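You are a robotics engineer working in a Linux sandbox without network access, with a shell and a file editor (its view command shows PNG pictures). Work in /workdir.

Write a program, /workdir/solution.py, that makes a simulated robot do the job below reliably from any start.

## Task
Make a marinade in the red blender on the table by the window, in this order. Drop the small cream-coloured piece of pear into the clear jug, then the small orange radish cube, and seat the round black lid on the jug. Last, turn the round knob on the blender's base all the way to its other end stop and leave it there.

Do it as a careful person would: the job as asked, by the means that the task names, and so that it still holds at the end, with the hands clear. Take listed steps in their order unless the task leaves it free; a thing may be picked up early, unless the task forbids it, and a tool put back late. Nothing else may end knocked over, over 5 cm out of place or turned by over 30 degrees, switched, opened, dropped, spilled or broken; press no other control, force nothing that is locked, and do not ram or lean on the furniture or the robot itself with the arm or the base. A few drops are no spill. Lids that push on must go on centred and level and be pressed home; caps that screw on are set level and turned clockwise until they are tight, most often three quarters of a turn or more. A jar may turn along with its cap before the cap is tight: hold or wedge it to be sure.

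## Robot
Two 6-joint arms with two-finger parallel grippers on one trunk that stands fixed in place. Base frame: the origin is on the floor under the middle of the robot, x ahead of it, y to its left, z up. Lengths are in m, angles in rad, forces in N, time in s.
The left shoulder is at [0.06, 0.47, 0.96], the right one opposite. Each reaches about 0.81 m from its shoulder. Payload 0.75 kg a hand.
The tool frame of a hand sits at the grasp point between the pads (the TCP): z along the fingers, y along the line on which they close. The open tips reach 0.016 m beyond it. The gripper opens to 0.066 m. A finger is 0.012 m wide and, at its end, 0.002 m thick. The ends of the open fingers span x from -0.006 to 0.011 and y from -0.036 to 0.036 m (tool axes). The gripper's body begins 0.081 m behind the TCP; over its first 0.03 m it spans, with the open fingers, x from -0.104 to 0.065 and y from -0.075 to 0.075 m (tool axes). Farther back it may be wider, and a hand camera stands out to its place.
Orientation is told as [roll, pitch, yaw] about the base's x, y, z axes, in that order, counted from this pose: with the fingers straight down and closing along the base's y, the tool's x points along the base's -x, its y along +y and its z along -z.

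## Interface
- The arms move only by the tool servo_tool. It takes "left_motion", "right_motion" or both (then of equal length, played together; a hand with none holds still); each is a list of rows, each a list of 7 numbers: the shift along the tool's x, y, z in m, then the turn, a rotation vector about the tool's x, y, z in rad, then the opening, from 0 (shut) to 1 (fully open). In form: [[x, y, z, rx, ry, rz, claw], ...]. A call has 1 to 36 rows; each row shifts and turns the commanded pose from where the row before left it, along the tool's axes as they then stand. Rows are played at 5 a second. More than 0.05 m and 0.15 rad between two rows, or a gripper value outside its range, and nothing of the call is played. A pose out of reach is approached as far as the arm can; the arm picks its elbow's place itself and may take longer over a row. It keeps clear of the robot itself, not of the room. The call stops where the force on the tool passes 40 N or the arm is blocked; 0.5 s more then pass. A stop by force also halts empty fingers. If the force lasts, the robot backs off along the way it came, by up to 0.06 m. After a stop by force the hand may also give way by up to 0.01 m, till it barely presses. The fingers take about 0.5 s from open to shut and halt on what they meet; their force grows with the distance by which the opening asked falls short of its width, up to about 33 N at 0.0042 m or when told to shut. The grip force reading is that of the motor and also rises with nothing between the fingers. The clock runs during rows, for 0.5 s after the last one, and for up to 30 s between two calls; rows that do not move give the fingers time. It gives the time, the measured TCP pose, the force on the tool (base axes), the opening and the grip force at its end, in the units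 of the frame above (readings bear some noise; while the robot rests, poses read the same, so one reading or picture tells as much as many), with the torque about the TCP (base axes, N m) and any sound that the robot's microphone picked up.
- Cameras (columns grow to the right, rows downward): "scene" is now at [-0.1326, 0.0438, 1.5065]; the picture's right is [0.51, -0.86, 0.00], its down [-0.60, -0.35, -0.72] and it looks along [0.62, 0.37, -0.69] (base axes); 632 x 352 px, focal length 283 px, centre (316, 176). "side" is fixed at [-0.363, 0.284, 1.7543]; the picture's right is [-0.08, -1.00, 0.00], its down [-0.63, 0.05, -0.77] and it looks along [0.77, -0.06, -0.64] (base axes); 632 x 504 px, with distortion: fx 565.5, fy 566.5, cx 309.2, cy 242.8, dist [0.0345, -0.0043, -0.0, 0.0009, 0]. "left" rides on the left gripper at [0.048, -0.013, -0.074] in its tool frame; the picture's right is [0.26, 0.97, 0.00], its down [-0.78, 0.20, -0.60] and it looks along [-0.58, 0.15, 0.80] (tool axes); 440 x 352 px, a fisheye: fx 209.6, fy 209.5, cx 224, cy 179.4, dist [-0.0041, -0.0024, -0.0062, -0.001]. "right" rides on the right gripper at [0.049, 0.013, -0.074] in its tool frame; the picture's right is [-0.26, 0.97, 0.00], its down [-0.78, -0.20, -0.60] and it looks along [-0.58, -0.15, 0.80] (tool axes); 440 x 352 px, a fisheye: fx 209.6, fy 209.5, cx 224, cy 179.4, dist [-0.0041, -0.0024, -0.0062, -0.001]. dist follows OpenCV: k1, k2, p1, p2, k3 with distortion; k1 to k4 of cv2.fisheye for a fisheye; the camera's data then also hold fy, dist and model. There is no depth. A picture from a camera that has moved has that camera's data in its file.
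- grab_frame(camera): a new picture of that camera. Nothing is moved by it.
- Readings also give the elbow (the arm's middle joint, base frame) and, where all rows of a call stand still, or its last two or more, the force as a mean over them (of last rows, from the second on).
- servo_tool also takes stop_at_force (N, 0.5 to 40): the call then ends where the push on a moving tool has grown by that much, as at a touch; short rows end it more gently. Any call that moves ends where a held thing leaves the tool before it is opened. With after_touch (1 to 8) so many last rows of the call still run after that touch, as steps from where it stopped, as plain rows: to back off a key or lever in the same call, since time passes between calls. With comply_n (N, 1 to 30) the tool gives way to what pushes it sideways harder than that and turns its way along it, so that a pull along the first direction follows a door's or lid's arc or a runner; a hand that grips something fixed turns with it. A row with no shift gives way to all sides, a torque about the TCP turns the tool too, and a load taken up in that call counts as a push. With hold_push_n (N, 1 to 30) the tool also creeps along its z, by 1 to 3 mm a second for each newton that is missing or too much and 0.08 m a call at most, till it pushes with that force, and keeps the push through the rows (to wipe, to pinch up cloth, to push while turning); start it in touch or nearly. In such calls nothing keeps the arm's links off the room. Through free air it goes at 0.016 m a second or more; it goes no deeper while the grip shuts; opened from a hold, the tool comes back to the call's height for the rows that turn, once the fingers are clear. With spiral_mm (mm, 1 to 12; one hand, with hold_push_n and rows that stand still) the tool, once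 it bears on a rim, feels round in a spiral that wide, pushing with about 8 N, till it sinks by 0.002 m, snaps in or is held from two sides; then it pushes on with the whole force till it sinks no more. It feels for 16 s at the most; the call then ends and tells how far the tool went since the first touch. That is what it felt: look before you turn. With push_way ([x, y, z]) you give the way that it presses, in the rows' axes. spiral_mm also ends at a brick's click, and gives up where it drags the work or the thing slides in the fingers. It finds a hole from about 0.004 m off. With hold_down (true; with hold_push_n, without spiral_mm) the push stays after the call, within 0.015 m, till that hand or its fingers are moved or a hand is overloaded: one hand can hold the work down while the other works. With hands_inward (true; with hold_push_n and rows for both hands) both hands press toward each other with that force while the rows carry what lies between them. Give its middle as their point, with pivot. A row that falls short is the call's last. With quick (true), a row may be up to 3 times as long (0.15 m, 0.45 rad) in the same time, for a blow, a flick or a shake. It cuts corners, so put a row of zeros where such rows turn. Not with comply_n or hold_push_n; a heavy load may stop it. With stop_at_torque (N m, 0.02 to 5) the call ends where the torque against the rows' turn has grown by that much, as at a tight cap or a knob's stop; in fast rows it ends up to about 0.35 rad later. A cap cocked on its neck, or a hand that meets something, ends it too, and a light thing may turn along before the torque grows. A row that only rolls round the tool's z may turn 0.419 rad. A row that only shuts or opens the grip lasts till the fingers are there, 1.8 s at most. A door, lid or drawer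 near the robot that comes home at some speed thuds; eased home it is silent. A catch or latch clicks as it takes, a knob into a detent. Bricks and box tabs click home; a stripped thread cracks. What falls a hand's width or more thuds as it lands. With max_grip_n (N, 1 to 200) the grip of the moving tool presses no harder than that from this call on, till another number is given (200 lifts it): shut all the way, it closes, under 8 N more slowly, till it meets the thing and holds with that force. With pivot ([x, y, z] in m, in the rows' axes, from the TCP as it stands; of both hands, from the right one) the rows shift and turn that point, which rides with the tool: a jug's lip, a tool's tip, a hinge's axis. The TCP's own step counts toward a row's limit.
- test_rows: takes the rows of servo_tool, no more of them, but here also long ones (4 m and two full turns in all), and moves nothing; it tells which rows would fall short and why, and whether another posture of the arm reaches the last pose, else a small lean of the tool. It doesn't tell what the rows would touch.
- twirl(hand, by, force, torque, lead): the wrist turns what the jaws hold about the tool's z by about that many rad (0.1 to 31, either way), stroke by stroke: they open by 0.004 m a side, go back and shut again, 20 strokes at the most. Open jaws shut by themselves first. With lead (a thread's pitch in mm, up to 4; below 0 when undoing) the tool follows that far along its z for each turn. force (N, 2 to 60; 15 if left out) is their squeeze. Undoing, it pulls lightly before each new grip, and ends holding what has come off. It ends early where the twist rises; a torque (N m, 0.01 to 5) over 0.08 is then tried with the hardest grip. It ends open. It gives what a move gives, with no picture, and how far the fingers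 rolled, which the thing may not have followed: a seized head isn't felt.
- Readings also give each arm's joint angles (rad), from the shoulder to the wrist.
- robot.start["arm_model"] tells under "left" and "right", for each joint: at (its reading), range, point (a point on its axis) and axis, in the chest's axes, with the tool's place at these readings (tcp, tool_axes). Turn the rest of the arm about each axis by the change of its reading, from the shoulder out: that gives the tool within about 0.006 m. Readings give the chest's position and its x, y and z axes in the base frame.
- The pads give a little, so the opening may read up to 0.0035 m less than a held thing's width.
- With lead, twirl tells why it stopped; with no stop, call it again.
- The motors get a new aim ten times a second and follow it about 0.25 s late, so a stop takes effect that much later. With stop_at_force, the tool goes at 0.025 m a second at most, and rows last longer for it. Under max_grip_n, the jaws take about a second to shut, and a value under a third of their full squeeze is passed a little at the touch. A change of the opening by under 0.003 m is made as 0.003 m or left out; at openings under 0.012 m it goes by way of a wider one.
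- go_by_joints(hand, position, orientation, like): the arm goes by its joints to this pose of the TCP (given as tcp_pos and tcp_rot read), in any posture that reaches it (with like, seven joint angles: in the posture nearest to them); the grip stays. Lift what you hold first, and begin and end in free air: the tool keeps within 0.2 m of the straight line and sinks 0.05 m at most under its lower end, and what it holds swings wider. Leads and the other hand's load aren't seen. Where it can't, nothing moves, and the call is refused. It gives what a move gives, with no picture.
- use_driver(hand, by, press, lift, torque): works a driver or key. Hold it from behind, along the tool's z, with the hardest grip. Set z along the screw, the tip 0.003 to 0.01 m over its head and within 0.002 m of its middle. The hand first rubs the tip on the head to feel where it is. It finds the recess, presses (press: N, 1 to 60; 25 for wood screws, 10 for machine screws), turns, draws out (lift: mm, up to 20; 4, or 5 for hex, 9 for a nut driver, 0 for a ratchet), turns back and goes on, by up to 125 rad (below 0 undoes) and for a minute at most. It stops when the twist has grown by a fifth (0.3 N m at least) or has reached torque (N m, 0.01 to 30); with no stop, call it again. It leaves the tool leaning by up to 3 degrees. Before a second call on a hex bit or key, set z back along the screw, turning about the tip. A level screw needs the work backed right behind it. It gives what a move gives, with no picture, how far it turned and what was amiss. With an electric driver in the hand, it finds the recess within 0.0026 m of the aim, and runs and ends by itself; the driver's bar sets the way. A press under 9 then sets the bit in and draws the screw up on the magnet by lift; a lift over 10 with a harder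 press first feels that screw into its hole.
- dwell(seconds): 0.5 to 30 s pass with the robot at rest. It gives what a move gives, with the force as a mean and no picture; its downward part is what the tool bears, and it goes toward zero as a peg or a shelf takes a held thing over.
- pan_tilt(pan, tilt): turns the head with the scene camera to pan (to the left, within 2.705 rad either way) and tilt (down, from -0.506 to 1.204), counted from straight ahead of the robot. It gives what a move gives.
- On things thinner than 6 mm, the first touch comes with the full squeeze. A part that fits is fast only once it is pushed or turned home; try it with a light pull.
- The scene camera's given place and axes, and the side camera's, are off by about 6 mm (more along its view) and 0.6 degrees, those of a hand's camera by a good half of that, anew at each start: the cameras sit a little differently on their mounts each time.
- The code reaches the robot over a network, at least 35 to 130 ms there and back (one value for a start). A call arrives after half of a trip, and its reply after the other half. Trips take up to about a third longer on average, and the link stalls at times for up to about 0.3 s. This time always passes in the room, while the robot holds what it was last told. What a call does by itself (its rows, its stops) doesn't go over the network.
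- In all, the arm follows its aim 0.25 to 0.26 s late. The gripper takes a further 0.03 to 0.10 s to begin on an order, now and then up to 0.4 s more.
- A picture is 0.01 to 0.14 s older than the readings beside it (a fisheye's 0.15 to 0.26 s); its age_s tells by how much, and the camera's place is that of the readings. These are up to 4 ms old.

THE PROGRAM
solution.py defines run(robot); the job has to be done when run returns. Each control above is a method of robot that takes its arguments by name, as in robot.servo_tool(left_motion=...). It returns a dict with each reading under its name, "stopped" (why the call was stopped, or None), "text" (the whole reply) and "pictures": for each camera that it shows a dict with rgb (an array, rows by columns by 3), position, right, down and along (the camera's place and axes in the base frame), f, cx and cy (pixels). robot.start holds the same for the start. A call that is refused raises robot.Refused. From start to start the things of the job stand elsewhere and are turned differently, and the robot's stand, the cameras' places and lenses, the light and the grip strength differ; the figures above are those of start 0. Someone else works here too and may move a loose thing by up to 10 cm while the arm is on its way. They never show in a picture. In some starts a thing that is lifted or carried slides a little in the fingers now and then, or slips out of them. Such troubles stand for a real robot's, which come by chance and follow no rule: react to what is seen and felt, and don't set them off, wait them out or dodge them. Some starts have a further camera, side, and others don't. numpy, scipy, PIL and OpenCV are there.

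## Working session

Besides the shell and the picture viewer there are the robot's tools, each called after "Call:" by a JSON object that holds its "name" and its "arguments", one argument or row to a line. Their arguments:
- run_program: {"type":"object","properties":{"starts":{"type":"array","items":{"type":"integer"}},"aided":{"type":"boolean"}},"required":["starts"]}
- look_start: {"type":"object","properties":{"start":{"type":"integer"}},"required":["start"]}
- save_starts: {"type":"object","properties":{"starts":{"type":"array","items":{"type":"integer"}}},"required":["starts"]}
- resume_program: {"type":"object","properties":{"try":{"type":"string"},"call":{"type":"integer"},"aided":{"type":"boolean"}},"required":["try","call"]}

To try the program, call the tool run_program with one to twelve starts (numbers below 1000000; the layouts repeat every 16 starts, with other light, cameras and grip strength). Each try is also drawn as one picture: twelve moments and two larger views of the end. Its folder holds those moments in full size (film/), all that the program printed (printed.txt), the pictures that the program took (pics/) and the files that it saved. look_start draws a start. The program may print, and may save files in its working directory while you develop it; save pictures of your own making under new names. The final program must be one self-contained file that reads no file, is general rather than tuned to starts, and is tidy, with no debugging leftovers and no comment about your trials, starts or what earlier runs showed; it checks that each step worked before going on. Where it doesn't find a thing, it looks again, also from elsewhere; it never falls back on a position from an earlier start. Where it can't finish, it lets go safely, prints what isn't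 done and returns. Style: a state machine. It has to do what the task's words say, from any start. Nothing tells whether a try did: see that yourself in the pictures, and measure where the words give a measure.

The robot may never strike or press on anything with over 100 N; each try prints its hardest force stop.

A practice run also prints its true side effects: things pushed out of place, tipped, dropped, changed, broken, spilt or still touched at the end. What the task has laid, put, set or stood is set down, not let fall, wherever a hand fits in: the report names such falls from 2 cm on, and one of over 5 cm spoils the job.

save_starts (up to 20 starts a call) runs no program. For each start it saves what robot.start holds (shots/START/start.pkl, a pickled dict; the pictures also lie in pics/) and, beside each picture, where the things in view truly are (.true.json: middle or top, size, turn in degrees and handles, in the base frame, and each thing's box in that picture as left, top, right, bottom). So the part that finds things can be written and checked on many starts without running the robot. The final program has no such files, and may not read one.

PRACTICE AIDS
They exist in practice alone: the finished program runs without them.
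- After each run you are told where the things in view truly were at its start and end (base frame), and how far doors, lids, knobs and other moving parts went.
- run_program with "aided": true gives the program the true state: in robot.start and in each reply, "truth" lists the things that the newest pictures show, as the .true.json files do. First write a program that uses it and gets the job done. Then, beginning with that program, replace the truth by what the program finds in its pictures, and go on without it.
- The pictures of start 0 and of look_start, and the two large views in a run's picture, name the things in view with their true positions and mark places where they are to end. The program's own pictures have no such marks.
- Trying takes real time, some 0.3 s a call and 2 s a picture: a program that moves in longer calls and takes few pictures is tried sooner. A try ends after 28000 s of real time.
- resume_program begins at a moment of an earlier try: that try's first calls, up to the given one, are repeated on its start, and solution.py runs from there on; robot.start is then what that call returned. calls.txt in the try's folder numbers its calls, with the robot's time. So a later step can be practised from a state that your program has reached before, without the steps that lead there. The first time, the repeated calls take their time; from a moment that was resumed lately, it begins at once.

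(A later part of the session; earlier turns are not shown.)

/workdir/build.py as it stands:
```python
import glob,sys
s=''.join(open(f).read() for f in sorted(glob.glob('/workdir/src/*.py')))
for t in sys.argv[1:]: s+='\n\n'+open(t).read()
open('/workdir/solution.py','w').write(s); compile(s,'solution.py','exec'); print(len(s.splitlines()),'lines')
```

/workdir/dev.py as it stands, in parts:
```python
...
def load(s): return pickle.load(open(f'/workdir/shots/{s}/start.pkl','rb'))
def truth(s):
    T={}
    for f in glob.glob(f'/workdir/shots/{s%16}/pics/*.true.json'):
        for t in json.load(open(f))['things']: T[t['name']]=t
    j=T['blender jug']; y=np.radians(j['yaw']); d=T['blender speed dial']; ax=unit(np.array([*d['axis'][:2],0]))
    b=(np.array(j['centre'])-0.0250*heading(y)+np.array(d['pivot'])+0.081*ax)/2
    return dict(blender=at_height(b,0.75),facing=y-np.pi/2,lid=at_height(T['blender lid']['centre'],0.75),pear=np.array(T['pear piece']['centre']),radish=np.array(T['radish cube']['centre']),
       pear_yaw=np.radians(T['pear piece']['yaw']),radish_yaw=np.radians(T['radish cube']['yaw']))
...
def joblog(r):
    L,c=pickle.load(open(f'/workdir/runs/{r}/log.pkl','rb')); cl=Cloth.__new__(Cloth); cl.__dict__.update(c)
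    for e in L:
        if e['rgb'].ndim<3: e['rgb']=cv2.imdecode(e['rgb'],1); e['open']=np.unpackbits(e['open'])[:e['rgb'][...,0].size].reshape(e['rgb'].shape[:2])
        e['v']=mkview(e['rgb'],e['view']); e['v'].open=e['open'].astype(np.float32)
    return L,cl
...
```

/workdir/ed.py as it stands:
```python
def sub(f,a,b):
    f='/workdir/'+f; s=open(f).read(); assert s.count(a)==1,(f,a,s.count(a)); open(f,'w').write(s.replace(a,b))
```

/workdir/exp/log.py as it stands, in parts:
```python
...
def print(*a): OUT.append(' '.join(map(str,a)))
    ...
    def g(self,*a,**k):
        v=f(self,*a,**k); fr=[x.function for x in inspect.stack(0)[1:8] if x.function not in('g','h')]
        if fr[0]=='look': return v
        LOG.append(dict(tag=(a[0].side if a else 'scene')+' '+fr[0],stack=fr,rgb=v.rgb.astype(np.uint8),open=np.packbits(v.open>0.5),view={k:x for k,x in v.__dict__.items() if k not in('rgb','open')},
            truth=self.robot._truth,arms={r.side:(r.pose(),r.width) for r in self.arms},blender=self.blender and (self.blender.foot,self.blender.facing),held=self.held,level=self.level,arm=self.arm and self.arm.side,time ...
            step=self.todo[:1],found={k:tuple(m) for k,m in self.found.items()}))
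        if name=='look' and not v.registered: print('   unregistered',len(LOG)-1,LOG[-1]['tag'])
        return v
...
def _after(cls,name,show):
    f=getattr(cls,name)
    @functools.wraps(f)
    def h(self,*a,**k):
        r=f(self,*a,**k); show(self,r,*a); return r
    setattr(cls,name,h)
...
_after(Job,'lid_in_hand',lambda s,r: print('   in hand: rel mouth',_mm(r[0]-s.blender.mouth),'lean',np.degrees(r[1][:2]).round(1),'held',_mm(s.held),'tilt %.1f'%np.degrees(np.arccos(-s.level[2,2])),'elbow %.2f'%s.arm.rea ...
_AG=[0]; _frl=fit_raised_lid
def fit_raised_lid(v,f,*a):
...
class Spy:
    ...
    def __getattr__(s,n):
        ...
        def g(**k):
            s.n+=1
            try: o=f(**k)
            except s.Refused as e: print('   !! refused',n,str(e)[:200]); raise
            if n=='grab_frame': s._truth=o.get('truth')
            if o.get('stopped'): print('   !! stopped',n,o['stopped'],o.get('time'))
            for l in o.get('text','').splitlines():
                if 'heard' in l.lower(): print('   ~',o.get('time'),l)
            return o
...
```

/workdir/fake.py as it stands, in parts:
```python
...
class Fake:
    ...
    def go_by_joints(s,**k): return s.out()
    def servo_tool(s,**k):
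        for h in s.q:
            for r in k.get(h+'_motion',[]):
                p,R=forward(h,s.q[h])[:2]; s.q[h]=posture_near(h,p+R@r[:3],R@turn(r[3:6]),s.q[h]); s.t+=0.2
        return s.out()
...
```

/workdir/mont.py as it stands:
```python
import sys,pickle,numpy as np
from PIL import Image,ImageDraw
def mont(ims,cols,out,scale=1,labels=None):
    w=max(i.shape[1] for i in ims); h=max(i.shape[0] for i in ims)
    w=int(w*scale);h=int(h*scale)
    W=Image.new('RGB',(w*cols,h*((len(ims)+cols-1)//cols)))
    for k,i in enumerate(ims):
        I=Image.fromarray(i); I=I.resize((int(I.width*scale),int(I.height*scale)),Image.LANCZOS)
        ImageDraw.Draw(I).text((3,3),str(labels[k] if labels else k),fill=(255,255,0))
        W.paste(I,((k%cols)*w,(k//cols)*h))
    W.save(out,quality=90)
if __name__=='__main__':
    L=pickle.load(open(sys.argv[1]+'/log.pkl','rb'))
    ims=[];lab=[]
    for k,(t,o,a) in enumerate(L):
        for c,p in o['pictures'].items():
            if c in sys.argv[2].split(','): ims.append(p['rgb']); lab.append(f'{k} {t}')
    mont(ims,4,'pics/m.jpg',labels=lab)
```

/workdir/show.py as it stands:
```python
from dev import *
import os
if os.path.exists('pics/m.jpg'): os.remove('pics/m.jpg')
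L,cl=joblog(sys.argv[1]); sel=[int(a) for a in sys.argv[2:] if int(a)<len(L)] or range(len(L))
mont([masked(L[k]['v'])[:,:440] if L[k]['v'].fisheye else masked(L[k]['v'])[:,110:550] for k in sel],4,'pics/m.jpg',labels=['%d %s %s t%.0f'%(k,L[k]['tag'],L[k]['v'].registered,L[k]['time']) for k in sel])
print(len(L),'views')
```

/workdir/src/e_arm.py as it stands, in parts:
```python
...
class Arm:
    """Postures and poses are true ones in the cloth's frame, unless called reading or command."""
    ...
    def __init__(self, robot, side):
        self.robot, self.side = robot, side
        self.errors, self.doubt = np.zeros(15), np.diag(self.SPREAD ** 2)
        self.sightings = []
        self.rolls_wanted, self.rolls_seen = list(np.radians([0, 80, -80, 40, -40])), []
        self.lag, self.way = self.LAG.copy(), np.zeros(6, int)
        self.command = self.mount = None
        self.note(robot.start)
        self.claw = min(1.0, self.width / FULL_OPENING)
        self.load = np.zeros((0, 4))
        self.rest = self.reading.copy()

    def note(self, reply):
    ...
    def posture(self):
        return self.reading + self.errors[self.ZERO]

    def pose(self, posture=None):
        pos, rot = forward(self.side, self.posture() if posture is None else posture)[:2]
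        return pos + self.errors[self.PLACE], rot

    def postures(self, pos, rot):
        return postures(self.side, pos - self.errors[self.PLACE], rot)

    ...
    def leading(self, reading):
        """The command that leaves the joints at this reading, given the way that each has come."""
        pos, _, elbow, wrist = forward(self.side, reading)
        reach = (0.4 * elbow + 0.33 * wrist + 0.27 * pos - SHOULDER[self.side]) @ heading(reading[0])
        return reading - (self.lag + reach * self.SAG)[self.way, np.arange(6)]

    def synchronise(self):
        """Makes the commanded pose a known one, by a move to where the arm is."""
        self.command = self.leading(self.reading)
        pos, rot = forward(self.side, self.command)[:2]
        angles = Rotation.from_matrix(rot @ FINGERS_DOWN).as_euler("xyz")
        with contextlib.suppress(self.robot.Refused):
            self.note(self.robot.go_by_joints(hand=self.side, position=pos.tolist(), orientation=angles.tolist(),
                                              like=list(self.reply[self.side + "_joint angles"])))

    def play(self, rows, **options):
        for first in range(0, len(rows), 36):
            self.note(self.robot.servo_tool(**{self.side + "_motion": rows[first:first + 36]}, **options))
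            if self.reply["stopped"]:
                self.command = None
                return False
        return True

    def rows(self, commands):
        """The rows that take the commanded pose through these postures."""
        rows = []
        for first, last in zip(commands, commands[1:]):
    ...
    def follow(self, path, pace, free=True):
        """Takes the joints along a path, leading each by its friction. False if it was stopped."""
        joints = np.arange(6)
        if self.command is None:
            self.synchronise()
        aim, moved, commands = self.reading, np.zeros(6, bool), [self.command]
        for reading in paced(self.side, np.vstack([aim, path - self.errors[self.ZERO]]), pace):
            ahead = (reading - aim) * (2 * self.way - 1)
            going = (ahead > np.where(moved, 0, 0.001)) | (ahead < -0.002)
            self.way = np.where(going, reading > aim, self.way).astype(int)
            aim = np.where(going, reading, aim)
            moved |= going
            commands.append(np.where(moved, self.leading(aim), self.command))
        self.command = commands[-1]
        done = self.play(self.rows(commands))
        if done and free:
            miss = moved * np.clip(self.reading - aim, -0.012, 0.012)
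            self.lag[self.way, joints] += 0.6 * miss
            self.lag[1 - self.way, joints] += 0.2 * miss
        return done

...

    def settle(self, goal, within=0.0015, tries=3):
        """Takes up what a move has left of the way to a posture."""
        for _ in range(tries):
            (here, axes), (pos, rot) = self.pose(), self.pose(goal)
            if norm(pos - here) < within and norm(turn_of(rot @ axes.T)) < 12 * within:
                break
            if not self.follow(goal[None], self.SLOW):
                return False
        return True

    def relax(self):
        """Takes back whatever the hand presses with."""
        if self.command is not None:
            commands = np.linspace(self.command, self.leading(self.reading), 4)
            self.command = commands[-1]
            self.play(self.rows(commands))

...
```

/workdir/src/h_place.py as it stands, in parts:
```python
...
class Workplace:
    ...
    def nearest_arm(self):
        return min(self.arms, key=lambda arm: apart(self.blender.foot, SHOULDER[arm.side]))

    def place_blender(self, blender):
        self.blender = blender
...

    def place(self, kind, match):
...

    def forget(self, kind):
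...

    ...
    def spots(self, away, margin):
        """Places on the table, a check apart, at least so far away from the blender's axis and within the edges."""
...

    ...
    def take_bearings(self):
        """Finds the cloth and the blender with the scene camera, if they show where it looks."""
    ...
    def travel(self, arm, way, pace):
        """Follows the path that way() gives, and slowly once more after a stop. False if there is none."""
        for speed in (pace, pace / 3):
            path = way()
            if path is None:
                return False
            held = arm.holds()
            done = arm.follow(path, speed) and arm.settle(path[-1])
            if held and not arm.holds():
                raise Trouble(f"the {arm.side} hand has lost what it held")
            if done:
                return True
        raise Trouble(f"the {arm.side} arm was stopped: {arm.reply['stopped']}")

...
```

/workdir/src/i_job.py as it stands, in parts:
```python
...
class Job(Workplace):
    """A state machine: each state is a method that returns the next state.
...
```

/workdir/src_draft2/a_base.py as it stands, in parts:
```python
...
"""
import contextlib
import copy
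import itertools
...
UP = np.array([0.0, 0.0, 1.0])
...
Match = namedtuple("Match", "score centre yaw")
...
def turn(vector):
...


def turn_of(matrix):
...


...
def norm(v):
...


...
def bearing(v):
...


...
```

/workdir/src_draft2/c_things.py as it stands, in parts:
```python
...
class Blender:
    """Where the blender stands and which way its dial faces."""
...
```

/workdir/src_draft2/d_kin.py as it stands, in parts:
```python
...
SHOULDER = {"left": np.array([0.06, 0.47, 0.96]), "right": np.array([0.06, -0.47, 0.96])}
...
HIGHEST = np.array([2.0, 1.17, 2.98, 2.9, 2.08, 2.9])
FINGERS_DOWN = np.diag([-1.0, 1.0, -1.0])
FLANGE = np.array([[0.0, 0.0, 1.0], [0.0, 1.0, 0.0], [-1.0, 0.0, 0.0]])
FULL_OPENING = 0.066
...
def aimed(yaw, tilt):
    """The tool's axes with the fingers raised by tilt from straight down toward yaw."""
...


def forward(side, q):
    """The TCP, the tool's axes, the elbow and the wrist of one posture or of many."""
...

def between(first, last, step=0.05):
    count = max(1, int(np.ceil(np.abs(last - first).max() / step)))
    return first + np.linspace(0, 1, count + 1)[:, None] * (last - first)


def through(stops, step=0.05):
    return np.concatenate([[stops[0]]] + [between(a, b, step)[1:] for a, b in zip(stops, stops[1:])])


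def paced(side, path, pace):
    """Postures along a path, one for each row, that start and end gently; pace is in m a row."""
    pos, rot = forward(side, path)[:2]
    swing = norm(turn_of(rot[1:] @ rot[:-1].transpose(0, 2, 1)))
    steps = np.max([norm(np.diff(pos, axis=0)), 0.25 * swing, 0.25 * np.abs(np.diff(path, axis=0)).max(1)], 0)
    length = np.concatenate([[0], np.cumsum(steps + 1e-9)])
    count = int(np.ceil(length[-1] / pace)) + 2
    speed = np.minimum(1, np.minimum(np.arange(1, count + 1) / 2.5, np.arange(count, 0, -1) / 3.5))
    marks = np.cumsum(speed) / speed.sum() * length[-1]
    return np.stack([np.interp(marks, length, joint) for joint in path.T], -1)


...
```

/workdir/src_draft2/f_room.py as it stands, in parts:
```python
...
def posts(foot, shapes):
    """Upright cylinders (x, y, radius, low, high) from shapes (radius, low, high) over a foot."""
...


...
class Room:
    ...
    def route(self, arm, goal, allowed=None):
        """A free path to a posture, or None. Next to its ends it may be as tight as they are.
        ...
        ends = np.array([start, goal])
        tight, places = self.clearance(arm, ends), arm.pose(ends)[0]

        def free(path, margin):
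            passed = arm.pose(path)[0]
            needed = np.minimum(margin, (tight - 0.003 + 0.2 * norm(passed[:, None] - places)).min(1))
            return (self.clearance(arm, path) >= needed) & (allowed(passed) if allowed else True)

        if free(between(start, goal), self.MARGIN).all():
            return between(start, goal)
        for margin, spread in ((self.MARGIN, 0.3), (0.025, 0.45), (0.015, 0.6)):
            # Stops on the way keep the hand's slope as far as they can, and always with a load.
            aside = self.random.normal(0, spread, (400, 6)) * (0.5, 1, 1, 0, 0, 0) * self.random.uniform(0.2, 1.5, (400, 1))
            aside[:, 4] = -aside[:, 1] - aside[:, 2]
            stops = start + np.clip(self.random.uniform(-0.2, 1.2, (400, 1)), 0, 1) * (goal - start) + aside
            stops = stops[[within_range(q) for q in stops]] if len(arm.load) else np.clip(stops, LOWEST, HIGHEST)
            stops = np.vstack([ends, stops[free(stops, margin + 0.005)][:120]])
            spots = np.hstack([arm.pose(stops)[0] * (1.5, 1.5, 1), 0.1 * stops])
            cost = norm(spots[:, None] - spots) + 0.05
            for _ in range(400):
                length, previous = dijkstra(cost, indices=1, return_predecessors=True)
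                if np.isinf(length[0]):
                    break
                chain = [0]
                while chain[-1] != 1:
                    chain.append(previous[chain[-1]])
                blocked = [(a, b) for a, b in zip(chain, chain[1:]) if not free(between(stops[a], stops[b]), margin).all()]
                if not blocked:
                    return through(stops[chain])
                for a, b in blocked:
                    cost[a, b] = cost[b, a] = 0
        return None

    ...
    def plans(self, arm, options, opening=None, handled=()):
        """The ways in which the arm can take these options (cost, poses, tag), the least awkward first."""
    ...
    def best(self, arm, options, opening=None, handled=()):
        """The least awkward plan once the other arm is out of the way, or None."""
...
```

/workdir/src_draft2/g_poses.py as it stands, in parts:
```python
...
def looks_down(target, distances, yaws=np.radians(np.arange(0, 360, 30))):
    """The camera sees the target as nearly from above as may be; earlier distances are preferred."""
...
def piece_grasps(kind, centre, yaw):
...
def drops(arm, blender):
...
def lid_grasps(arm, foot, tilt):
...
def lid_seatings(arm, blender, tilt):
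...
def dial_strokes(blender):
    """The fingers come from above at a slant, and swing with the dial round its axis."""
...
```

View /workdir/runs/022_start28/film.png

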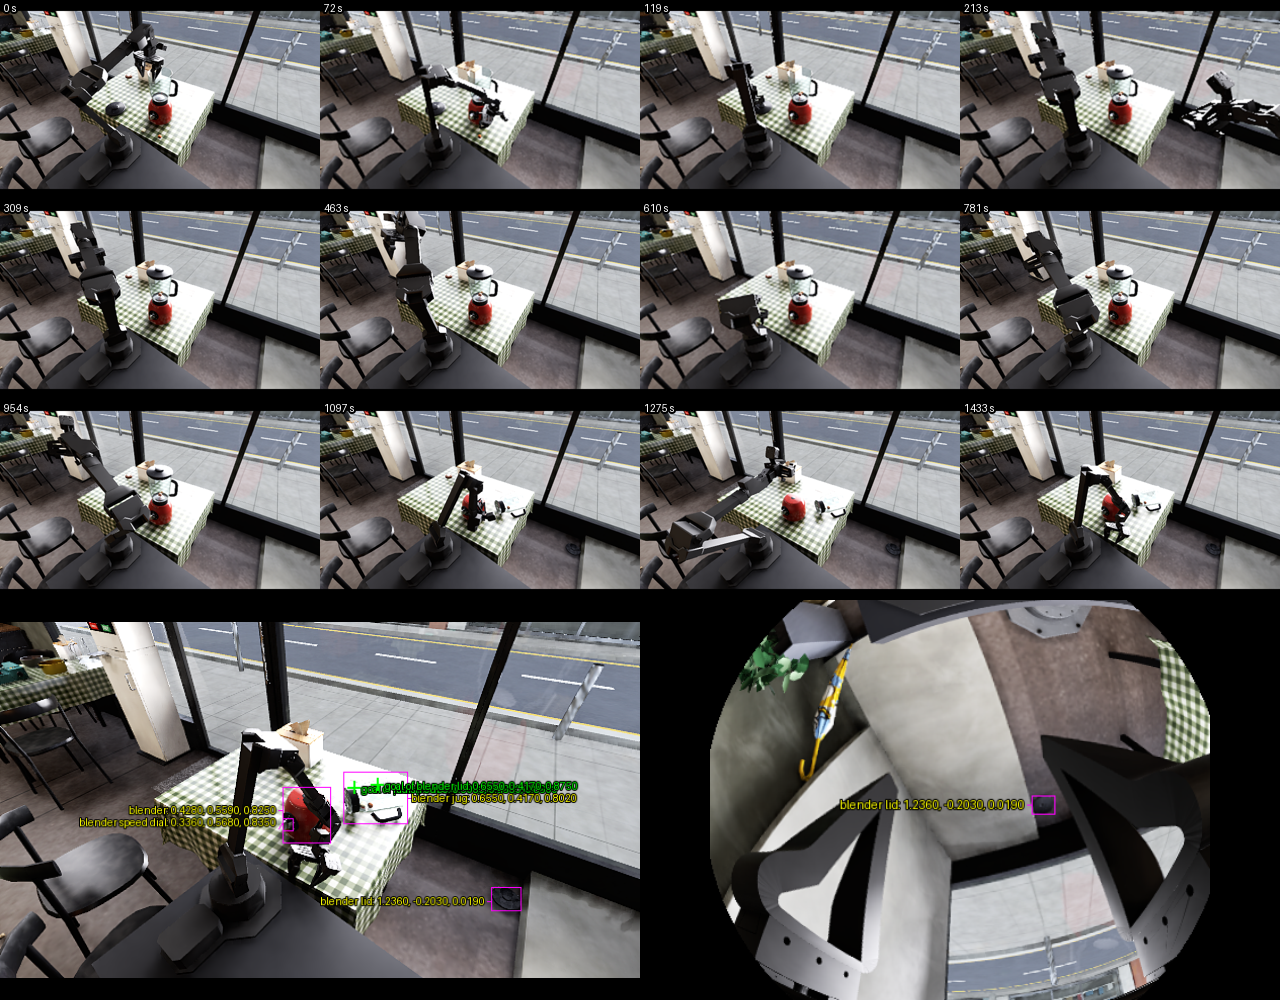

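```bash
cd /workdir && python3 - <<'EOF'
from dev import *
L,cl=joblog('022_start28')
for k in range(39,60):
    e=L[k]; (p,R),w=e['arms']['left']
    print(k,e['tag'],'t%.0f'%e['time'],p.round(3),'z',R[:,2].round(2),'bl',e['blender'][0].round(3),'%.0f'%np.degrees(e['blender'][1]),[q.round(2).tolist() for q in postures('left',p,R)])
EOF
sed -n 148,180p runs/022_start28/calls.txt | cut -c1-200; python3 show.py 022_start28 42 43 44 45 46 47 48 49
```

```text
39 right views_of_mouth t215 [0.15  0.694 1.157] z [-0.   -0.01 -1.  ] bl [0.43  0.506 0.75 ] 186 [[1.19, -0.33, 1.59, -0.0, 1.9, -0.01]]
40 scene views_of_mouth t215 [0.15  0.694 1.157] z [-0.   -0.01 -1.  ] bl [0.43  0.506 0.75 ] 186 [[1.19, -0.33, 1.59, -0.0, 1.9, -0.01]]
41 scene next_step t215 [0.15  0.694 1.157] z [-0.   -0.01 -1.  ] bl [0.43  0.506 0.75 ] 186 [[1.19, -0.33, 1.59, -0.0, 1.9, -0.01]]
42 scene update_blender t223 [0.15  0.694 1.157] z [-0.   -0.01 -1.  ] bl [0.43  0.506 0.75 ] 186 [[1.19, -0.33, 1.59, -0.0, 1.9, -0.01]]
43 left read_dial t251 [0.299 0.743 0.961] z [ 0.51  0.61 -0.61] bl [0.43  0.507 0.75 ] 186 [[0.84, -0.31, 2.53, 1.59, 0.02, -1.43], [0.84, -0.31, 2.53, -1.55, -0.02, 1.71]]
44 scene update_blender t251 [0.299 0.743 0.961] z [ 0.51  0.61 -0.61] bl [0.43  0.507 0.75 ] 186 [[0.84, -0.31, 2.53, 1.59, 0.02, -1.43], [0.84, -0.31, 2.53, -1.55, -0.02, 1.71]]
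45 left read_dial t276 [0.304 0.729 0.953] z [ 0.52  0.58 -0.62] bl [0.43  0.507 0.75 ] 186 [[0.79, -0.31, 2.55, 1.5, 0.04, -1.33], [0.79, -0.31, 2.55, -1.64, -0.04, 1.81]]
46 scene update_blender t309 [0.158 0.702 1.159] z [ 0.04  0.04 -1.  ] bl [0.43  0.507 0.75 ] 186 [[1.19, -0.34, 1.58, -0.03, 1.84, -0.05]]
47 left read_dial t319 [0.303 0.745 0.965] z [ 0.51  0.61 -0.61] bl [0.43  0.507 0.75 ] 186 [[0.83, -0.31, 2.51, 0.94, 0.05, -0.82], [0.83, -0.31, 2.51, -2.2, -0.05, 2.32]]
48 scene update_blender t319 [0.303 0.745 0.965] z [ 0.51  0.61 -0.61] bl [0.43  0.507 0.75 ] 186 [[0.83, -0.31, 2.51, 0.94, 0.05, -0.82], [0.83, -0.31, 2.51, -2.2, -0.05, 2.32]]
49 left read_dial t342 [0.307 0.742 0.97 ] z [ 0.53  0.61 -0.59] bl [0.43  0.507 0.75 ] 185 [[0.81, -0.32, 2.52, 1.65, 0.04, -1.55], [0.81, -0.32, 2.52, -1.5, -0.04, 1.6]]
50 scene update_blender t379 [0.14  0.714 1.175] z [ 0.14  0.09 -0.99] bl [0.43  0.507 0.75 ] 185 [[1.34, -0.35, 1.55, -0.12, 1.82, -0.03]]
51 left read_dial t392 [0.303 0.789 1.007] z [ 0.52  0.71 -0.47] bl [0.43  0.507 0.75 ] 186 [[0.91, -0.28, 2.43, 2.81, 0.08, -2.77], [0.91, -0.28, 2.43, -0.33, -0.08, 0.37]]
52 scene update_blender t392 [0.303 0.789 1.007] z [ 0.52  0.71 -0.47] bl [0.43  0.507 0.75 ] 186 [[0.91, -0.28, 2.43, 2.81, 0.08, -2.77], [0.91, -0.28, 2.43, -0.33, -0.08, 0.37]]
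53 left read_dial t400 [0.298 0.79  1.004] z [ 0.51  0.71 -0.49] bl [0.43  0.507 0.75 ] 186 [[0.92, -0.29, 2.43, 2.68, 0.06, -2.64], [0.92, -0.29, 2.43, -0.47, -0.06, 0.5]]
54 scene update_blender t463 [0.119 0.703 1.255] z [-0.33  0.34 -0.88] bl [0.43  0.507 0.75 ] 186 [[0.92, -0.33, 1.31, 0.55, 2.02, -0.4]]
55 left read_dial t520 [0.214 0.561 0.894] z [ 0.47 -0.05 -0.88] bl [0.43  0.507 0.75 ] 186 [[1.03, -0.64, 2.8, -0.6, 0.86, 0.88], [1.03, -0.64, 2.8, 2.54, -0.86, -2.26]]
56 scene update_blender t520 [0.214 0.561 0.894] z [ 0.47 -0.05 -0.88] bl [0.43  0.507 0.75 ] 186 [[1.03, -0.64, 2.8, -0.6, 0.86, 0.88], [1.03, -0.64, 2.8, 2.54, -0.86, -2.26]]
57 left read_dial t579 [0.205 0.541 0.887] z [ 0.43 -0.12 -0.89] bl [0.43  0.507 0.75 ] 186 [[1.02, -0.66, 2.83, -0.58, 0.92, 0.83], [1.02, -0.66, 2.83, 2.57, -0.92, -2.31]]
58 scene update_blender t692 [0.091 0.902 1.273] z [ 0.08  0.98 -0.16] bl [0.43  0.507 0.75 ] 186 [[1.51, -0.39, 1.81, -0.08, 0.32, 0.17]]
59 left read_dial t714 [0.297 0.674 0.885] z [ 0.76  0.16 -0.63] bl [0.43  0.507 0.75 ] 186 [[1.11, -0.09, 2.67, -1.68, 0.66, 2.22], [1.11, -0.09, 2.67, 1.46, -0.66, -0.93]]
148 215.0 s grab_frame
149 215.1 s grab_frame
150 220.5 s servo_tool
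151 221.7 s servo_tool
152 222.9 s servo_tool
153 222.9 s grab_frame
154 224.5 s servo_tool
155 228.7 s servo_tool
156 236.2 s servo_tool
157 243.2 s servo_tool
158 249.9 s servo_tool
159 250.7 s servo_tool
160 250.7 s grab_frame
161 251.1 s grab_frame
162 252.4 s servo_tool
163 256.5 s servo_tool
164 262.7 s servo_tool
165 268.9 s servo_tool
166 274.9 s servo_tool
167 275.6 s servo_tool
168 275.7 s grab_frame
169 283.0 s servo_tool
170 283.9 s servo_tool
171 285.0 s servo_tool
172 285.8 s servo_tool
173 286.8 s servo_tool
174 287.7 s servo_tool
175 290.9 s servo_tool
176 294.2 s servo_tool
177 295.0 s servo_tool
178 296.1 s servo_tool
179 298.1 s servo_tool
180 304.2 s servo_tool
76 views
```

View /workdir/pics/m.jpg

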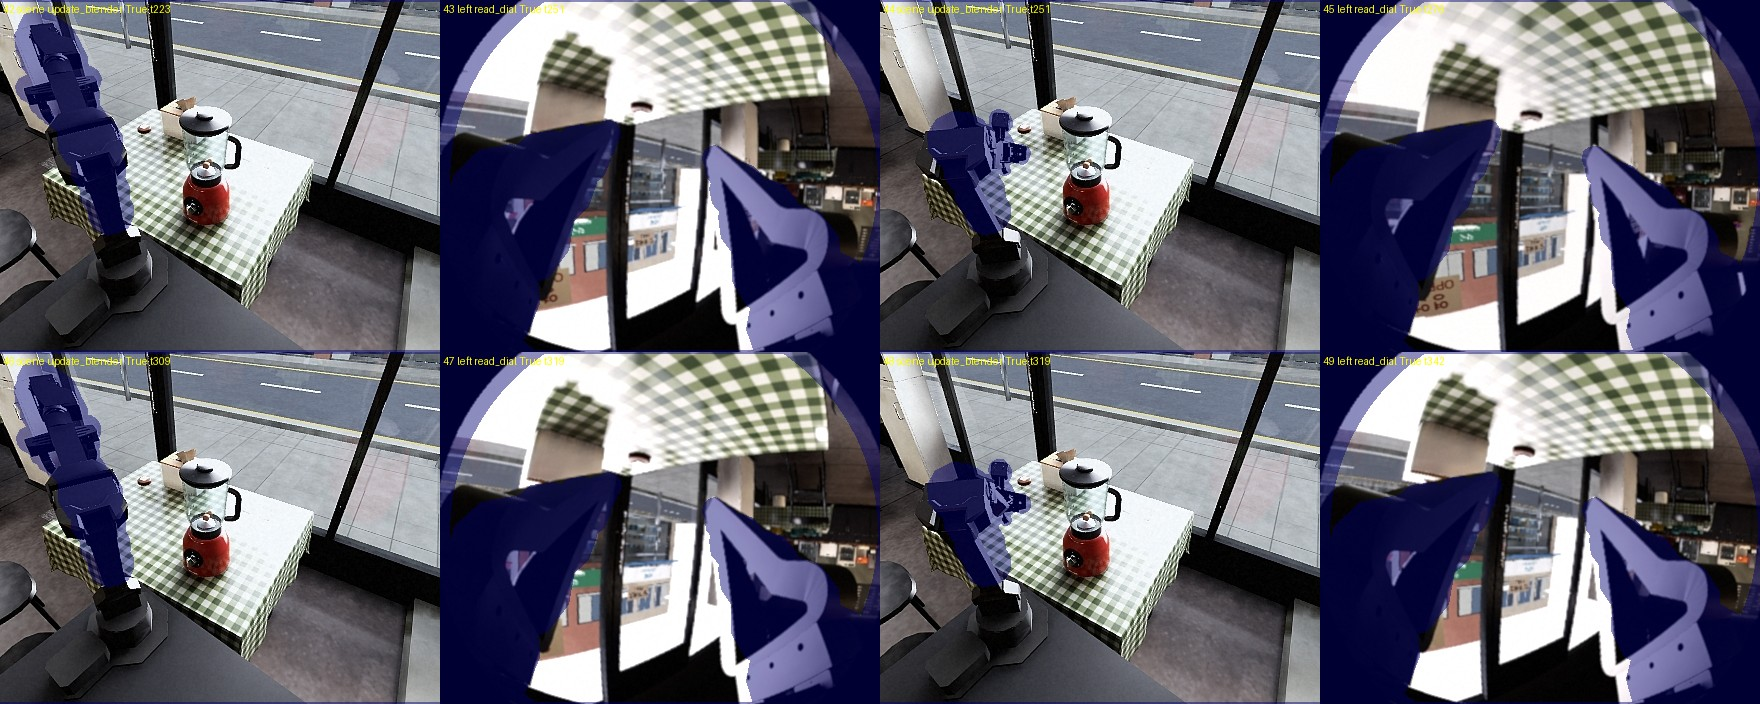

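```bash
cd /workdir && cat > solution.py <<'EOF'
def run(robot):
    print(robot.start['text'][:1500]); print([k for k in robot.start if not k.startswith(('left','right'))], robot.start['stopped'])
EOF
```

```text
(no output)
```

Call:
{"name": "resume_program", "arguments": {
  "try": "022_start28",
  "call": 155
}}

```text
start 28: the program ran to its end; ended at 229 s after 0 calls; force stops 0; side effects: none; picture: runs/023_start28/film.png
truly, at the start (base frame, m): pear piece middle [0.265, 0.507, 0.759], turned 8.0 degrees; blender jug middle [0.434, 0.48, 1.003], turned -84.0 degrees; radish cube middle [0.292, 0.398, 0.76], turned -161.0 degrees; blender lid middle [0.28, 0.807, 0.769], turned 28.0 degrees; blender speed dial middle [0.339, 0.495, 0.835], turned to 0.0 degrees (shut 0.0, open 120.0); blender middle [0.431, 0.505, 0.825], turned -84.0 degrees
truly, at the end (base frame, m): pear piece middle [0.465, 0.517, 0.942], turned -53.0 degrees; blender jug middle [0.434, 0.48, 1.003], turned -84.0 degrees; radish cube middle [0.44, 0.511, 0.942], turned -70.0 degrees; blender lid middle [0.432, 0.507, 1.112], turned -15.0 degrees; blender speed dial middle [0.339, 0.495, 0.835], turned to 0.0 degrees (shut 0.0, open 120.0); blender middle [0.431, 0.505, 0.825], turned -84.0 degrees
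truly, parts that move: blender speed dial turns from 0 (shut) to 120 (open) degrees: 0 at the start, 0 to 0 on the way, 0 at the end
time: 228.7
left_tcp_pos: [0.2979, 0.7473, 0.9694]
left_tcp_rot: [0.23, -0.92, 0.581]
left_force: [4.5, 3.7, -0.1]
left_ft_torque: [-0.02, 0.26, 0.23]
left_grip_width: 0.0499
left_grip_force: 0.1
left_joint angles: [-0.857, -0.323, 0.0, 2.522, -1.1, 0.009, 0.932]
left_elbow: [0.0349, 0.441, 1.263]
left hand out of reach, approached as far as the arm can: row 17 (row 17: the arm can't take that pose from this posture; short by 0.008 m and 0.035 rad)
right_tcp_pos: [0.2974, -0.4753, 1.1561]
right_tcp_rot: [-0.026, 0.031, -0.014]
right_force: [2.8, 0.7, -6.8]
right_ft_torque: [-0.11, -0.37, -0.05]
right_grip_width: 0.066
right_grip_force: 0.0
right_joint angles: [0.0, -0.332, 0.0, 1.588, -0.026, 1.916, 0.003]
right_elbow: [0.018, -0.4701, 1.263]
left joints allow a turn about the tool's z of: [5.061, -4.363]
chest position: [0.0001, -0.0, 0.96]
chest axes: [[1.0, 0.0, 0.0], [0.0, 1.0, 0.0], [0.0, 0.0, 1.0]]
head pan, tilt: [0.67, 0.7]
['stopped', 'text', 'time', 'chest position', 'chest axes', 'head pan, tilt', 'pictures', 'arm_model'] None
```

```bash
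cd /workdir; cat > exp/cross.py <<'EOF'
np.set_printoptions(precision=3,suppress=True,linewidth=200)
def run(robot):
    arm=Arm(robot,'right'); rnd=np.random.default_rng(1)
    def jump(q):
        pos,rot=forward('right',q)[:2]
        try: arm.note(robot.go_by_joints(hand='right',position=pos.tolist(),orientation=Rotation.from_matrix(rot@FINGERS_DOWN).as_euler('xyz').tolist(),like=np.insert(q,2,0).tolist()))
        except robot.Refused as e: print('refused',str(e)[:100])
        arm.command=q
    def short(): return [l[55:] for l in arm.reply['text'].splitlines() if 'out of reach' in l]
    for k in range(14):
        m=np.array([rnd.uniform(-0.6,-0.1),rnd.uniform(-0.4,0),rnd.uniform(1.7,2.0),rnd.uniform(-1.6,1.6),0,rnd.uniform(-1.6,1.6)]); e=np.eye(6)[4]
        jump(m+0.2*e); out=[]
        for name,qs in (('step',[0.2,0.06,-0.06,-0.2]),('zero',[-0.2,-0.1,0,0.1,0.2]),('fine',np.linspace(0.2,-0.2,14))):
            if abs(arm.reading[4]-qs[0])>0.05: jump(m+qs[0]*e)
            arm.play(arm.rows([m+x*e for x in qs])); out.append((name,round(float(np.abs(arm.reading-m-qs[-1]*e).max()),3),*short()))
        if abs(arm.reading[4]+0.2)>0.05: jump(m-0.2*e)
        t=arm.reply['time']; jump(m+0.2*e); out.append(('joints',round(float(np.abs(arm.reading-m-0.2*e).max()),3),round(arm.reply['time']-t,1)))
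        print(m[[3,5]],out)
EOF
python3 build.py exp/cross.py
```

```text
1833 lines
```

Call:
{"name": "run_program", "arguments": {
  "starts": [28],
  "aided": true
}}

```text
start 28: the program ran to its end; ended at 131 s after 70 calls; force stops 0; side effects: none; picture: runs/024_start28/film.png
truly, at the start (base frame, m): pear piece middle [0.265, 0.507, 0.759], turned 8.0 degrees; blender jug middle [0.434, 0.48, 1.003], turned -84.0 degrees; radish cube middle [0.292, 0.398, 0.76], turned -161.0 degrees; blender lid middle [0.28, 0.807, 0.769], turned 28.0 degrees; blender speed dial middle [0.339, 0.495, 0.835], turned to 0.0 degrees (shut 0.0, open 120.0); blender middle [0.431, 0.505, 0.825], turned -84.0 degrees
truly, at the end (base frame, m): pear piece middle [0.265, 0.507, 0.759], turned 8.0 degrees; blender jug middle [0.434, 0.48, 1.003], turned -84.0 degrees; radish cube middle [0.292, 0.398, 0.76], turned -161.0 degrees; blender lid middle [0.28, 0.807, 0.769], turned 28.0 degrees; blender speed dial middle [0.339, 0.495, 0.835], turned to 0.0 degrees (shut 0.0, open 120.0); blender middle [0.431, 0.505, 0.825], turned -84.0 degrees
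truly, parts that move: blender speed dial turns from 0 (shut) to 120 (open) degrees: 0 at the start, 0 to 0 on the way, 0 at the end
[ 1.436 -0.602] [('step', 0.009), ('zero', 0.024), ('fine', 0.008), ('joints', 0.023, 1.2)]
[ 0.159 -1.512] [('step', 0.036), ('zero', 0.036), ('fine', 0.035), ('joints', 0.034, 1.2)]
[ 0.923 -0.63 ] [('step', 0.031), ('zero', 0.033), ('fine', 0.03), ('joints', 0.031, 1.2)]
[-0.949 -0.761] [('step', 0.026), ('zero', 0.019), ('fine', 0.019), ('joints', 0.024, 1.2)]
[1.538 1.477] [('step', 0.016), ('zero', 0.015), ('fine', 0.007), ('joints', 0.014, 1.2)]
[-1.086  1.504] [('step', 0.016), ('zero', 0.012), ('fine', 0.027), ('joints', 0.01, 1.2)]
[0.885 0.362] [('step', 0.028), ('zero', 0.027), ('fine', 0.027), ('joints', 0.027, 1.3)]
[-0.13 -1.4 ] [('step', 0.03), ('zero', 0.028), ('fine', 0.037), ('joints', 0.036, 1.3)]
[-0.768  1.088] [('step', 0.009), ('zero', 0.009), ('fine', 0.022), ('joints', 0.007, 1.2)]
[-1.127  1.023] [('step', 0.028), ('zero', 0.027), ('fine', 0.027), ('joints', 0.027, 1.2)]
[ 0.968 -0.988] [('step', 0.011), ('zero', 0.026), ('fine', 0.009), ('joints', 0.01, 1.3)]
[ 1.205 -0.09 ] [('step', 0.011), ('zero', 0.02), ('fine', 0.016), ('joints', 0.017, 1.2)]
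[0.704 1.074] [('step', 0.025), ('zero', 0.038), ('fine', 0.026), ('joints', 0.026, 1.3)]
[0.976 1.484] [('step', 0.019), ('zero', 0.011), ('fine', 0.011), ('joints', 0.011, 1.3)]
```

```bash
cd /workdir && cat > t_plan.py <<'EOF'
# offline planning over real and synthetic layouts
from dev import *
class R: start=load(0)
def setup(T):
    j=Job(R); j.place_blender(Blender(T['blender'],T['facing']))
    for k in('pear','radish','lid'): j.place(k,Match(1,T[k],T.get(k+'_yaw',0)))
    return j
def pick(j,opts,opening=None,handled=()):
    P=[p for p in(j.room.best(a,list(opts(a)),opening,handled) for a in j.arms) if p]
    return min(P,key=lambda p:p.cost) if P else None
def steps(T):
    j=setup(T); b=j.blender; out={}
    for k in('pear','radish'):
        out['look'+k[0]]=pick(j,lambda a:looks_down(T[k],(0.2,0.25,0.16)))
        out[k]=p=pick(j,lambda a:[(c+(0 if ok else 5),ps,t) for ok in [j.room.best(a,drops(a,b))] for c,ps,t in piece_grasps(k,T[k],T[k+'_yaw'])],0.052,['table',k]); j.forget(k)
        out['drop'+k[0]]=p and j.room.best(p.arm,drops(p.arm,b))
    def grasps(arm):
        for tilt in j.LID_TILTS:
            s=j.room.best(arm,lid_seatings(arm,b,tilt),0.05,['lid','jug'])
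            for c,ps,t in lid_grasps(arm,T['lid'],tilt): yield c+(s.cost if s else 10),ps,s
    out['lid']=p=pick(j,grasps,FULL_OPENING,['lid']); out['seat']=p and p.tag
    j.place('lid',Match(1,b.mouth-0.013*UP,0))
    out['dial']=pick(j,lambda a:dial_strokes(b),0.05,['dial','base'])
    return j,out
if __name__=='__main__':
    for s in range(16):
        j,o=steps(truth(s))
        print(s,' '.join('%s:%s'%(k,p and '%s%.1f/%.2f'%(p.arm.side[0],p.cost,p.path[np.argmin(np.abs(p.path[:,4])),4])) for k,p in o.items()))
        if s in(12,): print(o['dial'].path.round(2),np.degrees(o['dial'].tag))
EOF
python3 t_plan.py
```

```text
0 lookp:l-0.1/1.54 pear:l0.6/0.52 dropp:l0.6/1.09 lookr:l0.1/1.44 radish:l1.0/0.88 dropr:l0.6/1.09 lid:l0.7/-0.32 seat:l0.3/0.87 dial:l0.3/-0.89
1 lookp:l-0.1/1.61 pear:l0.1/0.85 dropp:l0.8/0.37 lookr:r-0.0/1.51 radish:r0.1/1.03 dropr:r1.3/0.51 lid:l1.7/-0.52 seat:l1.0/0.63 dial:l0.3/-0.67
2 lookp:l-0.1/1.43 pear:l0.2/0.68 dropp:l0.7/0.83 lookr:l0.1/1.48 radish:l0.6/0.84 dropr:l0.7/0.83 lid:l0.7/-0.29 seat:l0.3/0.76 dial:l0.3/-0.80
3 lookp:l0.2/1.07 pear:l1.8/0.51 dropp:l0.6/1.07 lookr:r0.1/1.53 radish:r0.3/0.99 dropr:r0.8/0.42 lid:l0.6/-0.15 seat:l0.3/1.01 dial:l0.4/-0.91
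4 lookp:l0.2/1.08 pear:l1.7/0.40 dropp:l0.6/1.09 lookr:l0.1/1.35 radish:r1.5/0.73 dropr:r0.8/0.37 lid:l0.7/-0.27 seat:l0.3/0.87 dial:l0.4/-0.86
5 lookp:l0.1/1.32 pear:l1.5/0.66 dropp:l0.6/1.05 lookr:r-0.0/1.47 radish:r0.1/0.99 dropr:r1.3/0.51 lid:l0.8/-0.02 seat:l0.4/1.14 dial:l0.5/-0.98
6 lookp:r0.4/1.13 pear:r1.6/1.11 dropp:r0.7/0.61 lookr:l0.6/0.96 radish:r3.0/0.71 dropr:r0.7/0.61 lid:l10.4/0.08 seat:None dial:l0.3/-0.09
7 lookp:l-0.1/1.66 pear:l0.2/0.87 dropp:l0.7/0.62 lookr:r0.1/1.37 radish:l0.4/0.91 dropr:l0.7/0.62 lid:l1.6/-0.70 seat:l0.7/0.71 dial:l0.3/-0.72
8 lookp:l-0.1/1.26 pear:l0.7/0.74 dropp:l0.6/1.33 lookr:l0.1/1.39 radish:l0.1/1.09 dropr:l0.6/1.33 lid:l0.5/0.03 seat:l0.2/1.11 dial:l0.3/-0.89
9 lookp:l-0.1/1.58 pear:l0.3/0.81 dropp:l0.6/1.13 lookr:r0.1/1.36 radish:l0.5/0.95 dropr:l0.6/1.13 lid:l1.7/-0.17 seat:l0.7/1.05 dial:l0.3/-0.83
10 lookp:r0.2/1.30 pear:l0.4/1.18 dropp:l0.7/0.87 lookr:l0.1/1.25 radish:l1.0/0.46 dropr:l0.7/0.87 lid:l0.9/-0.67 seat:l0.4/0.64 dial:l0.3/-0.76
11 lookp:l-0.0/1.42 pear:l0.2/0.94 dropp:l0.7/1.13 lookr:r-0.1/1.64 radish:r0.1/0.86 dropr:r1.3/0.52 lid:l0.7/-0.46 seat:l0.3/0.75 dial:l0.3/-0.84
12 lookp:l0.2/0.97 pear:l1.8/0.50 dropp:l0.5/1.46 lookr:l-0.0/1.17 radish:l0.4/0.69 dropr:l0.5/1.46 lid:l0.4/0.01 seat:l0.2/1.17 dial:l2.1/-0.30
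[[ 0.69 -0.33  2.88  1.66 -0.66 -1.46]
 [ 0.49 -0.04  2.83  1.12 -0.61 -1.03]
 [ 0.29 -0.12  2.85  0.76 -0.4  -0.72]
 [ 0.08 -0.14  2.86 -0.07 -0.3   0.04]
 [-0.14 -0.11  2.85 -0.85 -0.42  0.76]
 [-0.33 -0.03  2.82 -1.18 -0.62  1.05]
 [-0.53 -0.31  2.86 -1.69 -0.69  1.45]] 48.00000000000001
13 lookp:l0.3/0.56 pear:l2.4/-0.20 dropp:l0.6/1.31 lookr:l0.1/1.37 radish:l0.2/1.07 dropr:l0.6/1.31 lid:l0.5/-0.01 seat:l0.2/1.10 dial:l0.4/-0.95
14 lookp:l-0.0/1.39 pear:l0.5/0.58 dropp:l0.6/1.05 lookr:l0.2/1.33 radish:l0.8/0.91 dropr:l0.6/1.05 lid:l0.6/-0.04 seat:l0.3/0.99 dial:l0.3/-0.92
15 lookp:r-0.1/1.60 pear:r0.1/0.84 dropp:r0.5/1.48 lookr:r-0.1/1.42 radish:r0.2/0.67 dropr:r0.5/1.48 lid:r1.0/0.55 seat:r0.2/1.05 dial:r0.9/1.54
```

```bash
cd /workdir && python3 - <<'EOF'
from ed import sub
sub('src/d_kin.py','''def between(first, last, step=0.05):
    count = max(1, int(np.ceil(np.abs(last - first).max() / step)))
    return first + np.linspace(0, 1, count + 1)[:, None] * (last - first)


def through(stops, step=0.05):
    return np.concatenate([[stops[0]]] + [between(a, b, step)[1:] for a, b in zip(stops, stops[1:])])
''','''def spread_along(path, steps, shares):
    """The postures at these shares of a path's length, given the lengths of its steps."""
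    length = np.append(0, np.cumsum(steps + 1e-9))
    return np.stack([np.interp(shares * length[-1], length, joint) for joint in path.T], -1)


def between(first, last):
    """A path between two postures. The two rolls pause while the wrist is straight, as rows can't tell them apart there."""
    change = last - first
    enter, leave = np.sort(np.clip((np.array([-STRAIGHT, STRAIGHT]) - first[4]) / (change[4] or 1e-9), 0, 1))
    shares = np.repeat([[0.0], [enter], [leave], [1.0]], 6, 1)
    if leave - enter < 0.8:
        shares[1:3, [3, 5]] = enter / (1 - leave + enter)
    corners = first + shares * change
    steps = np.abs(np.diff(corners, axis=0)).max(1)
    return spread_along(corners, steps, np.linspace(0, 1, 2 + int(steps.sum() / 0.05)))


def through(stops):
    return np.concatenate([[stops[0]]] + [between(a, b)[1:] for a, b in zip(stops, stops[1:])])


def steerable(path):
    """Whether the forearm hardly rolls where the wrist is straight."""
    return np.abs(np.diff(path[:, 3])) @ (np.abs(path[1:, 4]) < 0.7 * STRAIGHT) < 0.2
''')
sub('src/d_kin.py','''    length = np.concatenate([[0], np.cumsum(steps + 1e-9)])
    count = int(np.ceil(length[-1] / pace)) + 2
''','''    count = int(steps.sum() / pace) + 3
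''')
sub('src/d_kin.py','''    marks = np.cumsum(speed) / speed.sum() * length[-1]
    return np.stack([np.interp(marks, length, joint) for joint in path.T], -1)
''','''    return spread_along(path, steps, np.cumsum(speed) / speed.sum())
''')
sub('src/d_kin.py','''FINGERS_DOWN = np''','''STRAIGHT = 0.15     # under this pitch the wrist counts as straight
FINGERS_DOWN = np''')
sub('src/f_room.py','''        if free(between(start, goal), self.MARGIN).all():
''','''        def passable(first, last, margin):
            leg = between(first, last)
            return steerable(leg) and free(leg, margin).all()

        if passable(start, goal, self.MARGIN):
''')
sub('src/f_room.py','if not free(between(stops[a], stops[b]), margin).all()]','if not passable(stops[a], stops[b], margin)]')
sub('src/f_room.py','stops[free(stops, margin + 0.005)][:120]','stops[free(stops, margin + 0.005) & (np.abs(stops[:, 4]) > STRAIGHT)][:120]')
sub('src/e_arm.py','''        self.command = self.mount = None
''','''        self.command = self.mount = None
        self.in_step = False    # whether the command is known to be the robot's own
''')
sub('src/e_arm.py','''        self.command = self.leading(self.reading)
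        pos, rot = forward(self.side, self.command)[:2]
        angles = Rotation.from_matrix(rot @ FINGERS_DOWN).as_euler("xyz")
        with contextlib.suppress(self.robot.Refused):
            self.note(self.robot.go_by_joints(hand=self.side, position=pos.tolist(), orientation=angles.tolist(),
                                              like=list(self.reply[self.side + "_joint angles"])))

    def play(self, rows, **options):
        for first in range(0, len(rows), 36):
            self.note(self.robot.servo_tool(**{self.side + "_motion": rows[first:first + 36]}, **options))
            if self.reply["stopped"]:
                self.command = None
                return False
''','''        command = self.leading(self.reading)
        pos, rot = forward(self.side, command)[:2]
        angles = Rotation.from_matrix(rot @ FINGERS_DOWN).as_euler("xyz")
        try:
            self.note(self.robot.go_by_joints(hand=self.side, position=pos.tolist(), orientation=angles.tolist(),
                                              like=list(self.reply[self.side + "_joint angles"])))
            self.command, self.in_step = command, not self.reply["stopped"]
        except self.robot.Refused:
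            self.command = self.reading

    def play(self, rows, **options):
        """False if the rows were stopped or fell short; either resets the commanded pose."""
        for first in range(0, len(rows), 36):
            self.note(self.robot.servo_tool(**{self.side + "_motion": rows[first:first + 36]}, **options))
            if self.reply["stopped"] or "out of reach" in self.reply["text"]:
                self.in_step = False
                return False
''')
sub('src/e_arm.py','''        if self.command is None:
''','''        if not self.in_step:
''')
sub('src/e_arm.py','''        if self.command is not None:
''','''        if self.in_step:
''')
s=open('src/e_arm.py').read(); a=s.index('    def settle('); b=s.index('    def relax')
s=s[:a]+'''    def short_of(self, goal):
        """How far the tool is from where a posture has it; a turn counts as at the back of the fingers."""
        (here, axes), (pos, rot) = self.pose(), self.pose(goal)
        return max(norm(pos - here), 0.08 * norm(turn_of(rot @ axes.T)))

    def settle(self, goal):
        """Takes up what little a move has left of the way to a posture, and tells whether the arm is there."""
        for _ in range(3):
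            if 0.0015 < self.short_of(goal) < 0.03 and not self.follow(goal[None], self.SLOW):
                return False
        arrived = self.short_of(goal) < 0.008
        self.in_step &= arrived
        return arrived

'''+s[b:]
open('src/e_arm.py','w').write(s)
sub('src/a_base.py','import contextlib\n','')
sub('src/h_place.py','''arm was stopped: {arm.reply['stopped']}")''','''arm didn't get where it was sent")''')
sub('exp/log.py','''                if 'heard' in l.lower():''','''                if 'out of reach' in l: print('   !! short',l[55:],o.get(l.split()[0]+'_joint angles'))
                if 'heard' in l.lower():''')
sub('exp/log.py','''_AG=[0];''','''_after(Arm,'settle',lambda s,r,g: s.short_of(g)>0.004 and print('   !! settled %.1f'%(1000*s.short_of(g)),g.round(2)))
_AG=[0];''')
EOF
grep -n contextlib src/*.py; cat > exp/roam.py <<'EOF'
np.set_printoptions(precision=2,suppress=True,linewidth=200)
def run(robot):
    job=Job(robot); job.take_bearings(); arm=job.nearest_arm(); job.arm=arm; rnd=np.random.default_rng(1); b=job.blender
    job.room.things['x']=posts(b.foot,[(0.6,0,0.045)]); job.room.things['jug'][:,2]+=0.02; job.room.things['base'][:,2]+=0.03
    S=job.spots(0.13,0); n=0; cross=0; res=[]
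    while n<30:
        spot=S[rnd.integers(len(S))]+rnd.uniform(0.08,0.3)*UP
        rot=aimed(bearing(spot-SHOULDER[arm.side])+rnd.normal(0,0.6),rnd.uniform(-0.2,1.3))@turn(rnd.normal(0,0.5)*UP)
        q0=arm.posture(); plan=next(job.room.plans(arm,[(0,[(spot,rot)],None)]),None)
        if not plan or plan.cost>2.5: continue
        path=job.room.route(arm,plan.path[0])
        if path is None: print('no way'); continue
        n+=1; ok=arm.follow(path,arm.FAST); g=path[-1]; cross+=q0[4]*g[4]<0
        if not ok or np.abs(arm.posture()-g).max()>0.08: print(n,ok,q0,g,arm.posture(),[l[55:] for l in arm.reply['text'].splitlines() if 'out of reach' in l],arm.reply['stopped'])
        if ok: arm.settle(g); res.append(arm.short_of(g)*1000)
    print('crossings',cross,'settled',np.sort(res)[-5:])
EOF
python3 build.py exp/roam.py; sed -n '/check_lid/,/reach_dial/p' runs/022_start44/log.txt | cut -c1-120; python3 show.py 022_start44 31 32 33 34 35 36
```

```text
1860 lines
check_lid [lid] t152 v32 c107 left
   lidfit 2 [0.7, 3.1, 1.3] lean 2.1 0.46
   lidfit 2 [-10.4, 2.0, 0.9] lean 1.7 0.44
   lidfit 2 [0.8, -6.6, 1.1] lean 2.3 0.46
   lidfit 2 [2.7, 4.0, -7.1] lean 5.7 0.41
   lidfit 2 [11.9, 1.3, 1.3] lean 1.9 0.44
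   lidfit 2 [-0.3, 12.4, 1.6] lean 1.9 0.45
   lidfit 2 [9.9, 6.6, 7.5] lean 2.3 0.44
find [lid] t156 v34 c111 left
   see lid at [437.9, 357.4] []
   see lid at [339.5, 394.0] []
   see lid at [332.6, 301.2] []
   see lid at [496.1, 694.4] []
   see lid at [454.4, 642.6] []
   see lid at [402.7, 684.3] []
   see lid at [289.2, 861.0] []
   see lid at [237.4, 902.7] []
   see lid at [414.2, 1016.2] []
   see lid at [517.6, 932.9] []
   see lid at [527.7, 839.5] []
   see lid at [267.6, 622.5] []
   see lid at [324.4, 534.1] []
   see lid at [578.0, 372.5] []
reach_dial [dial] t295 v64 c184 left
73 views
```

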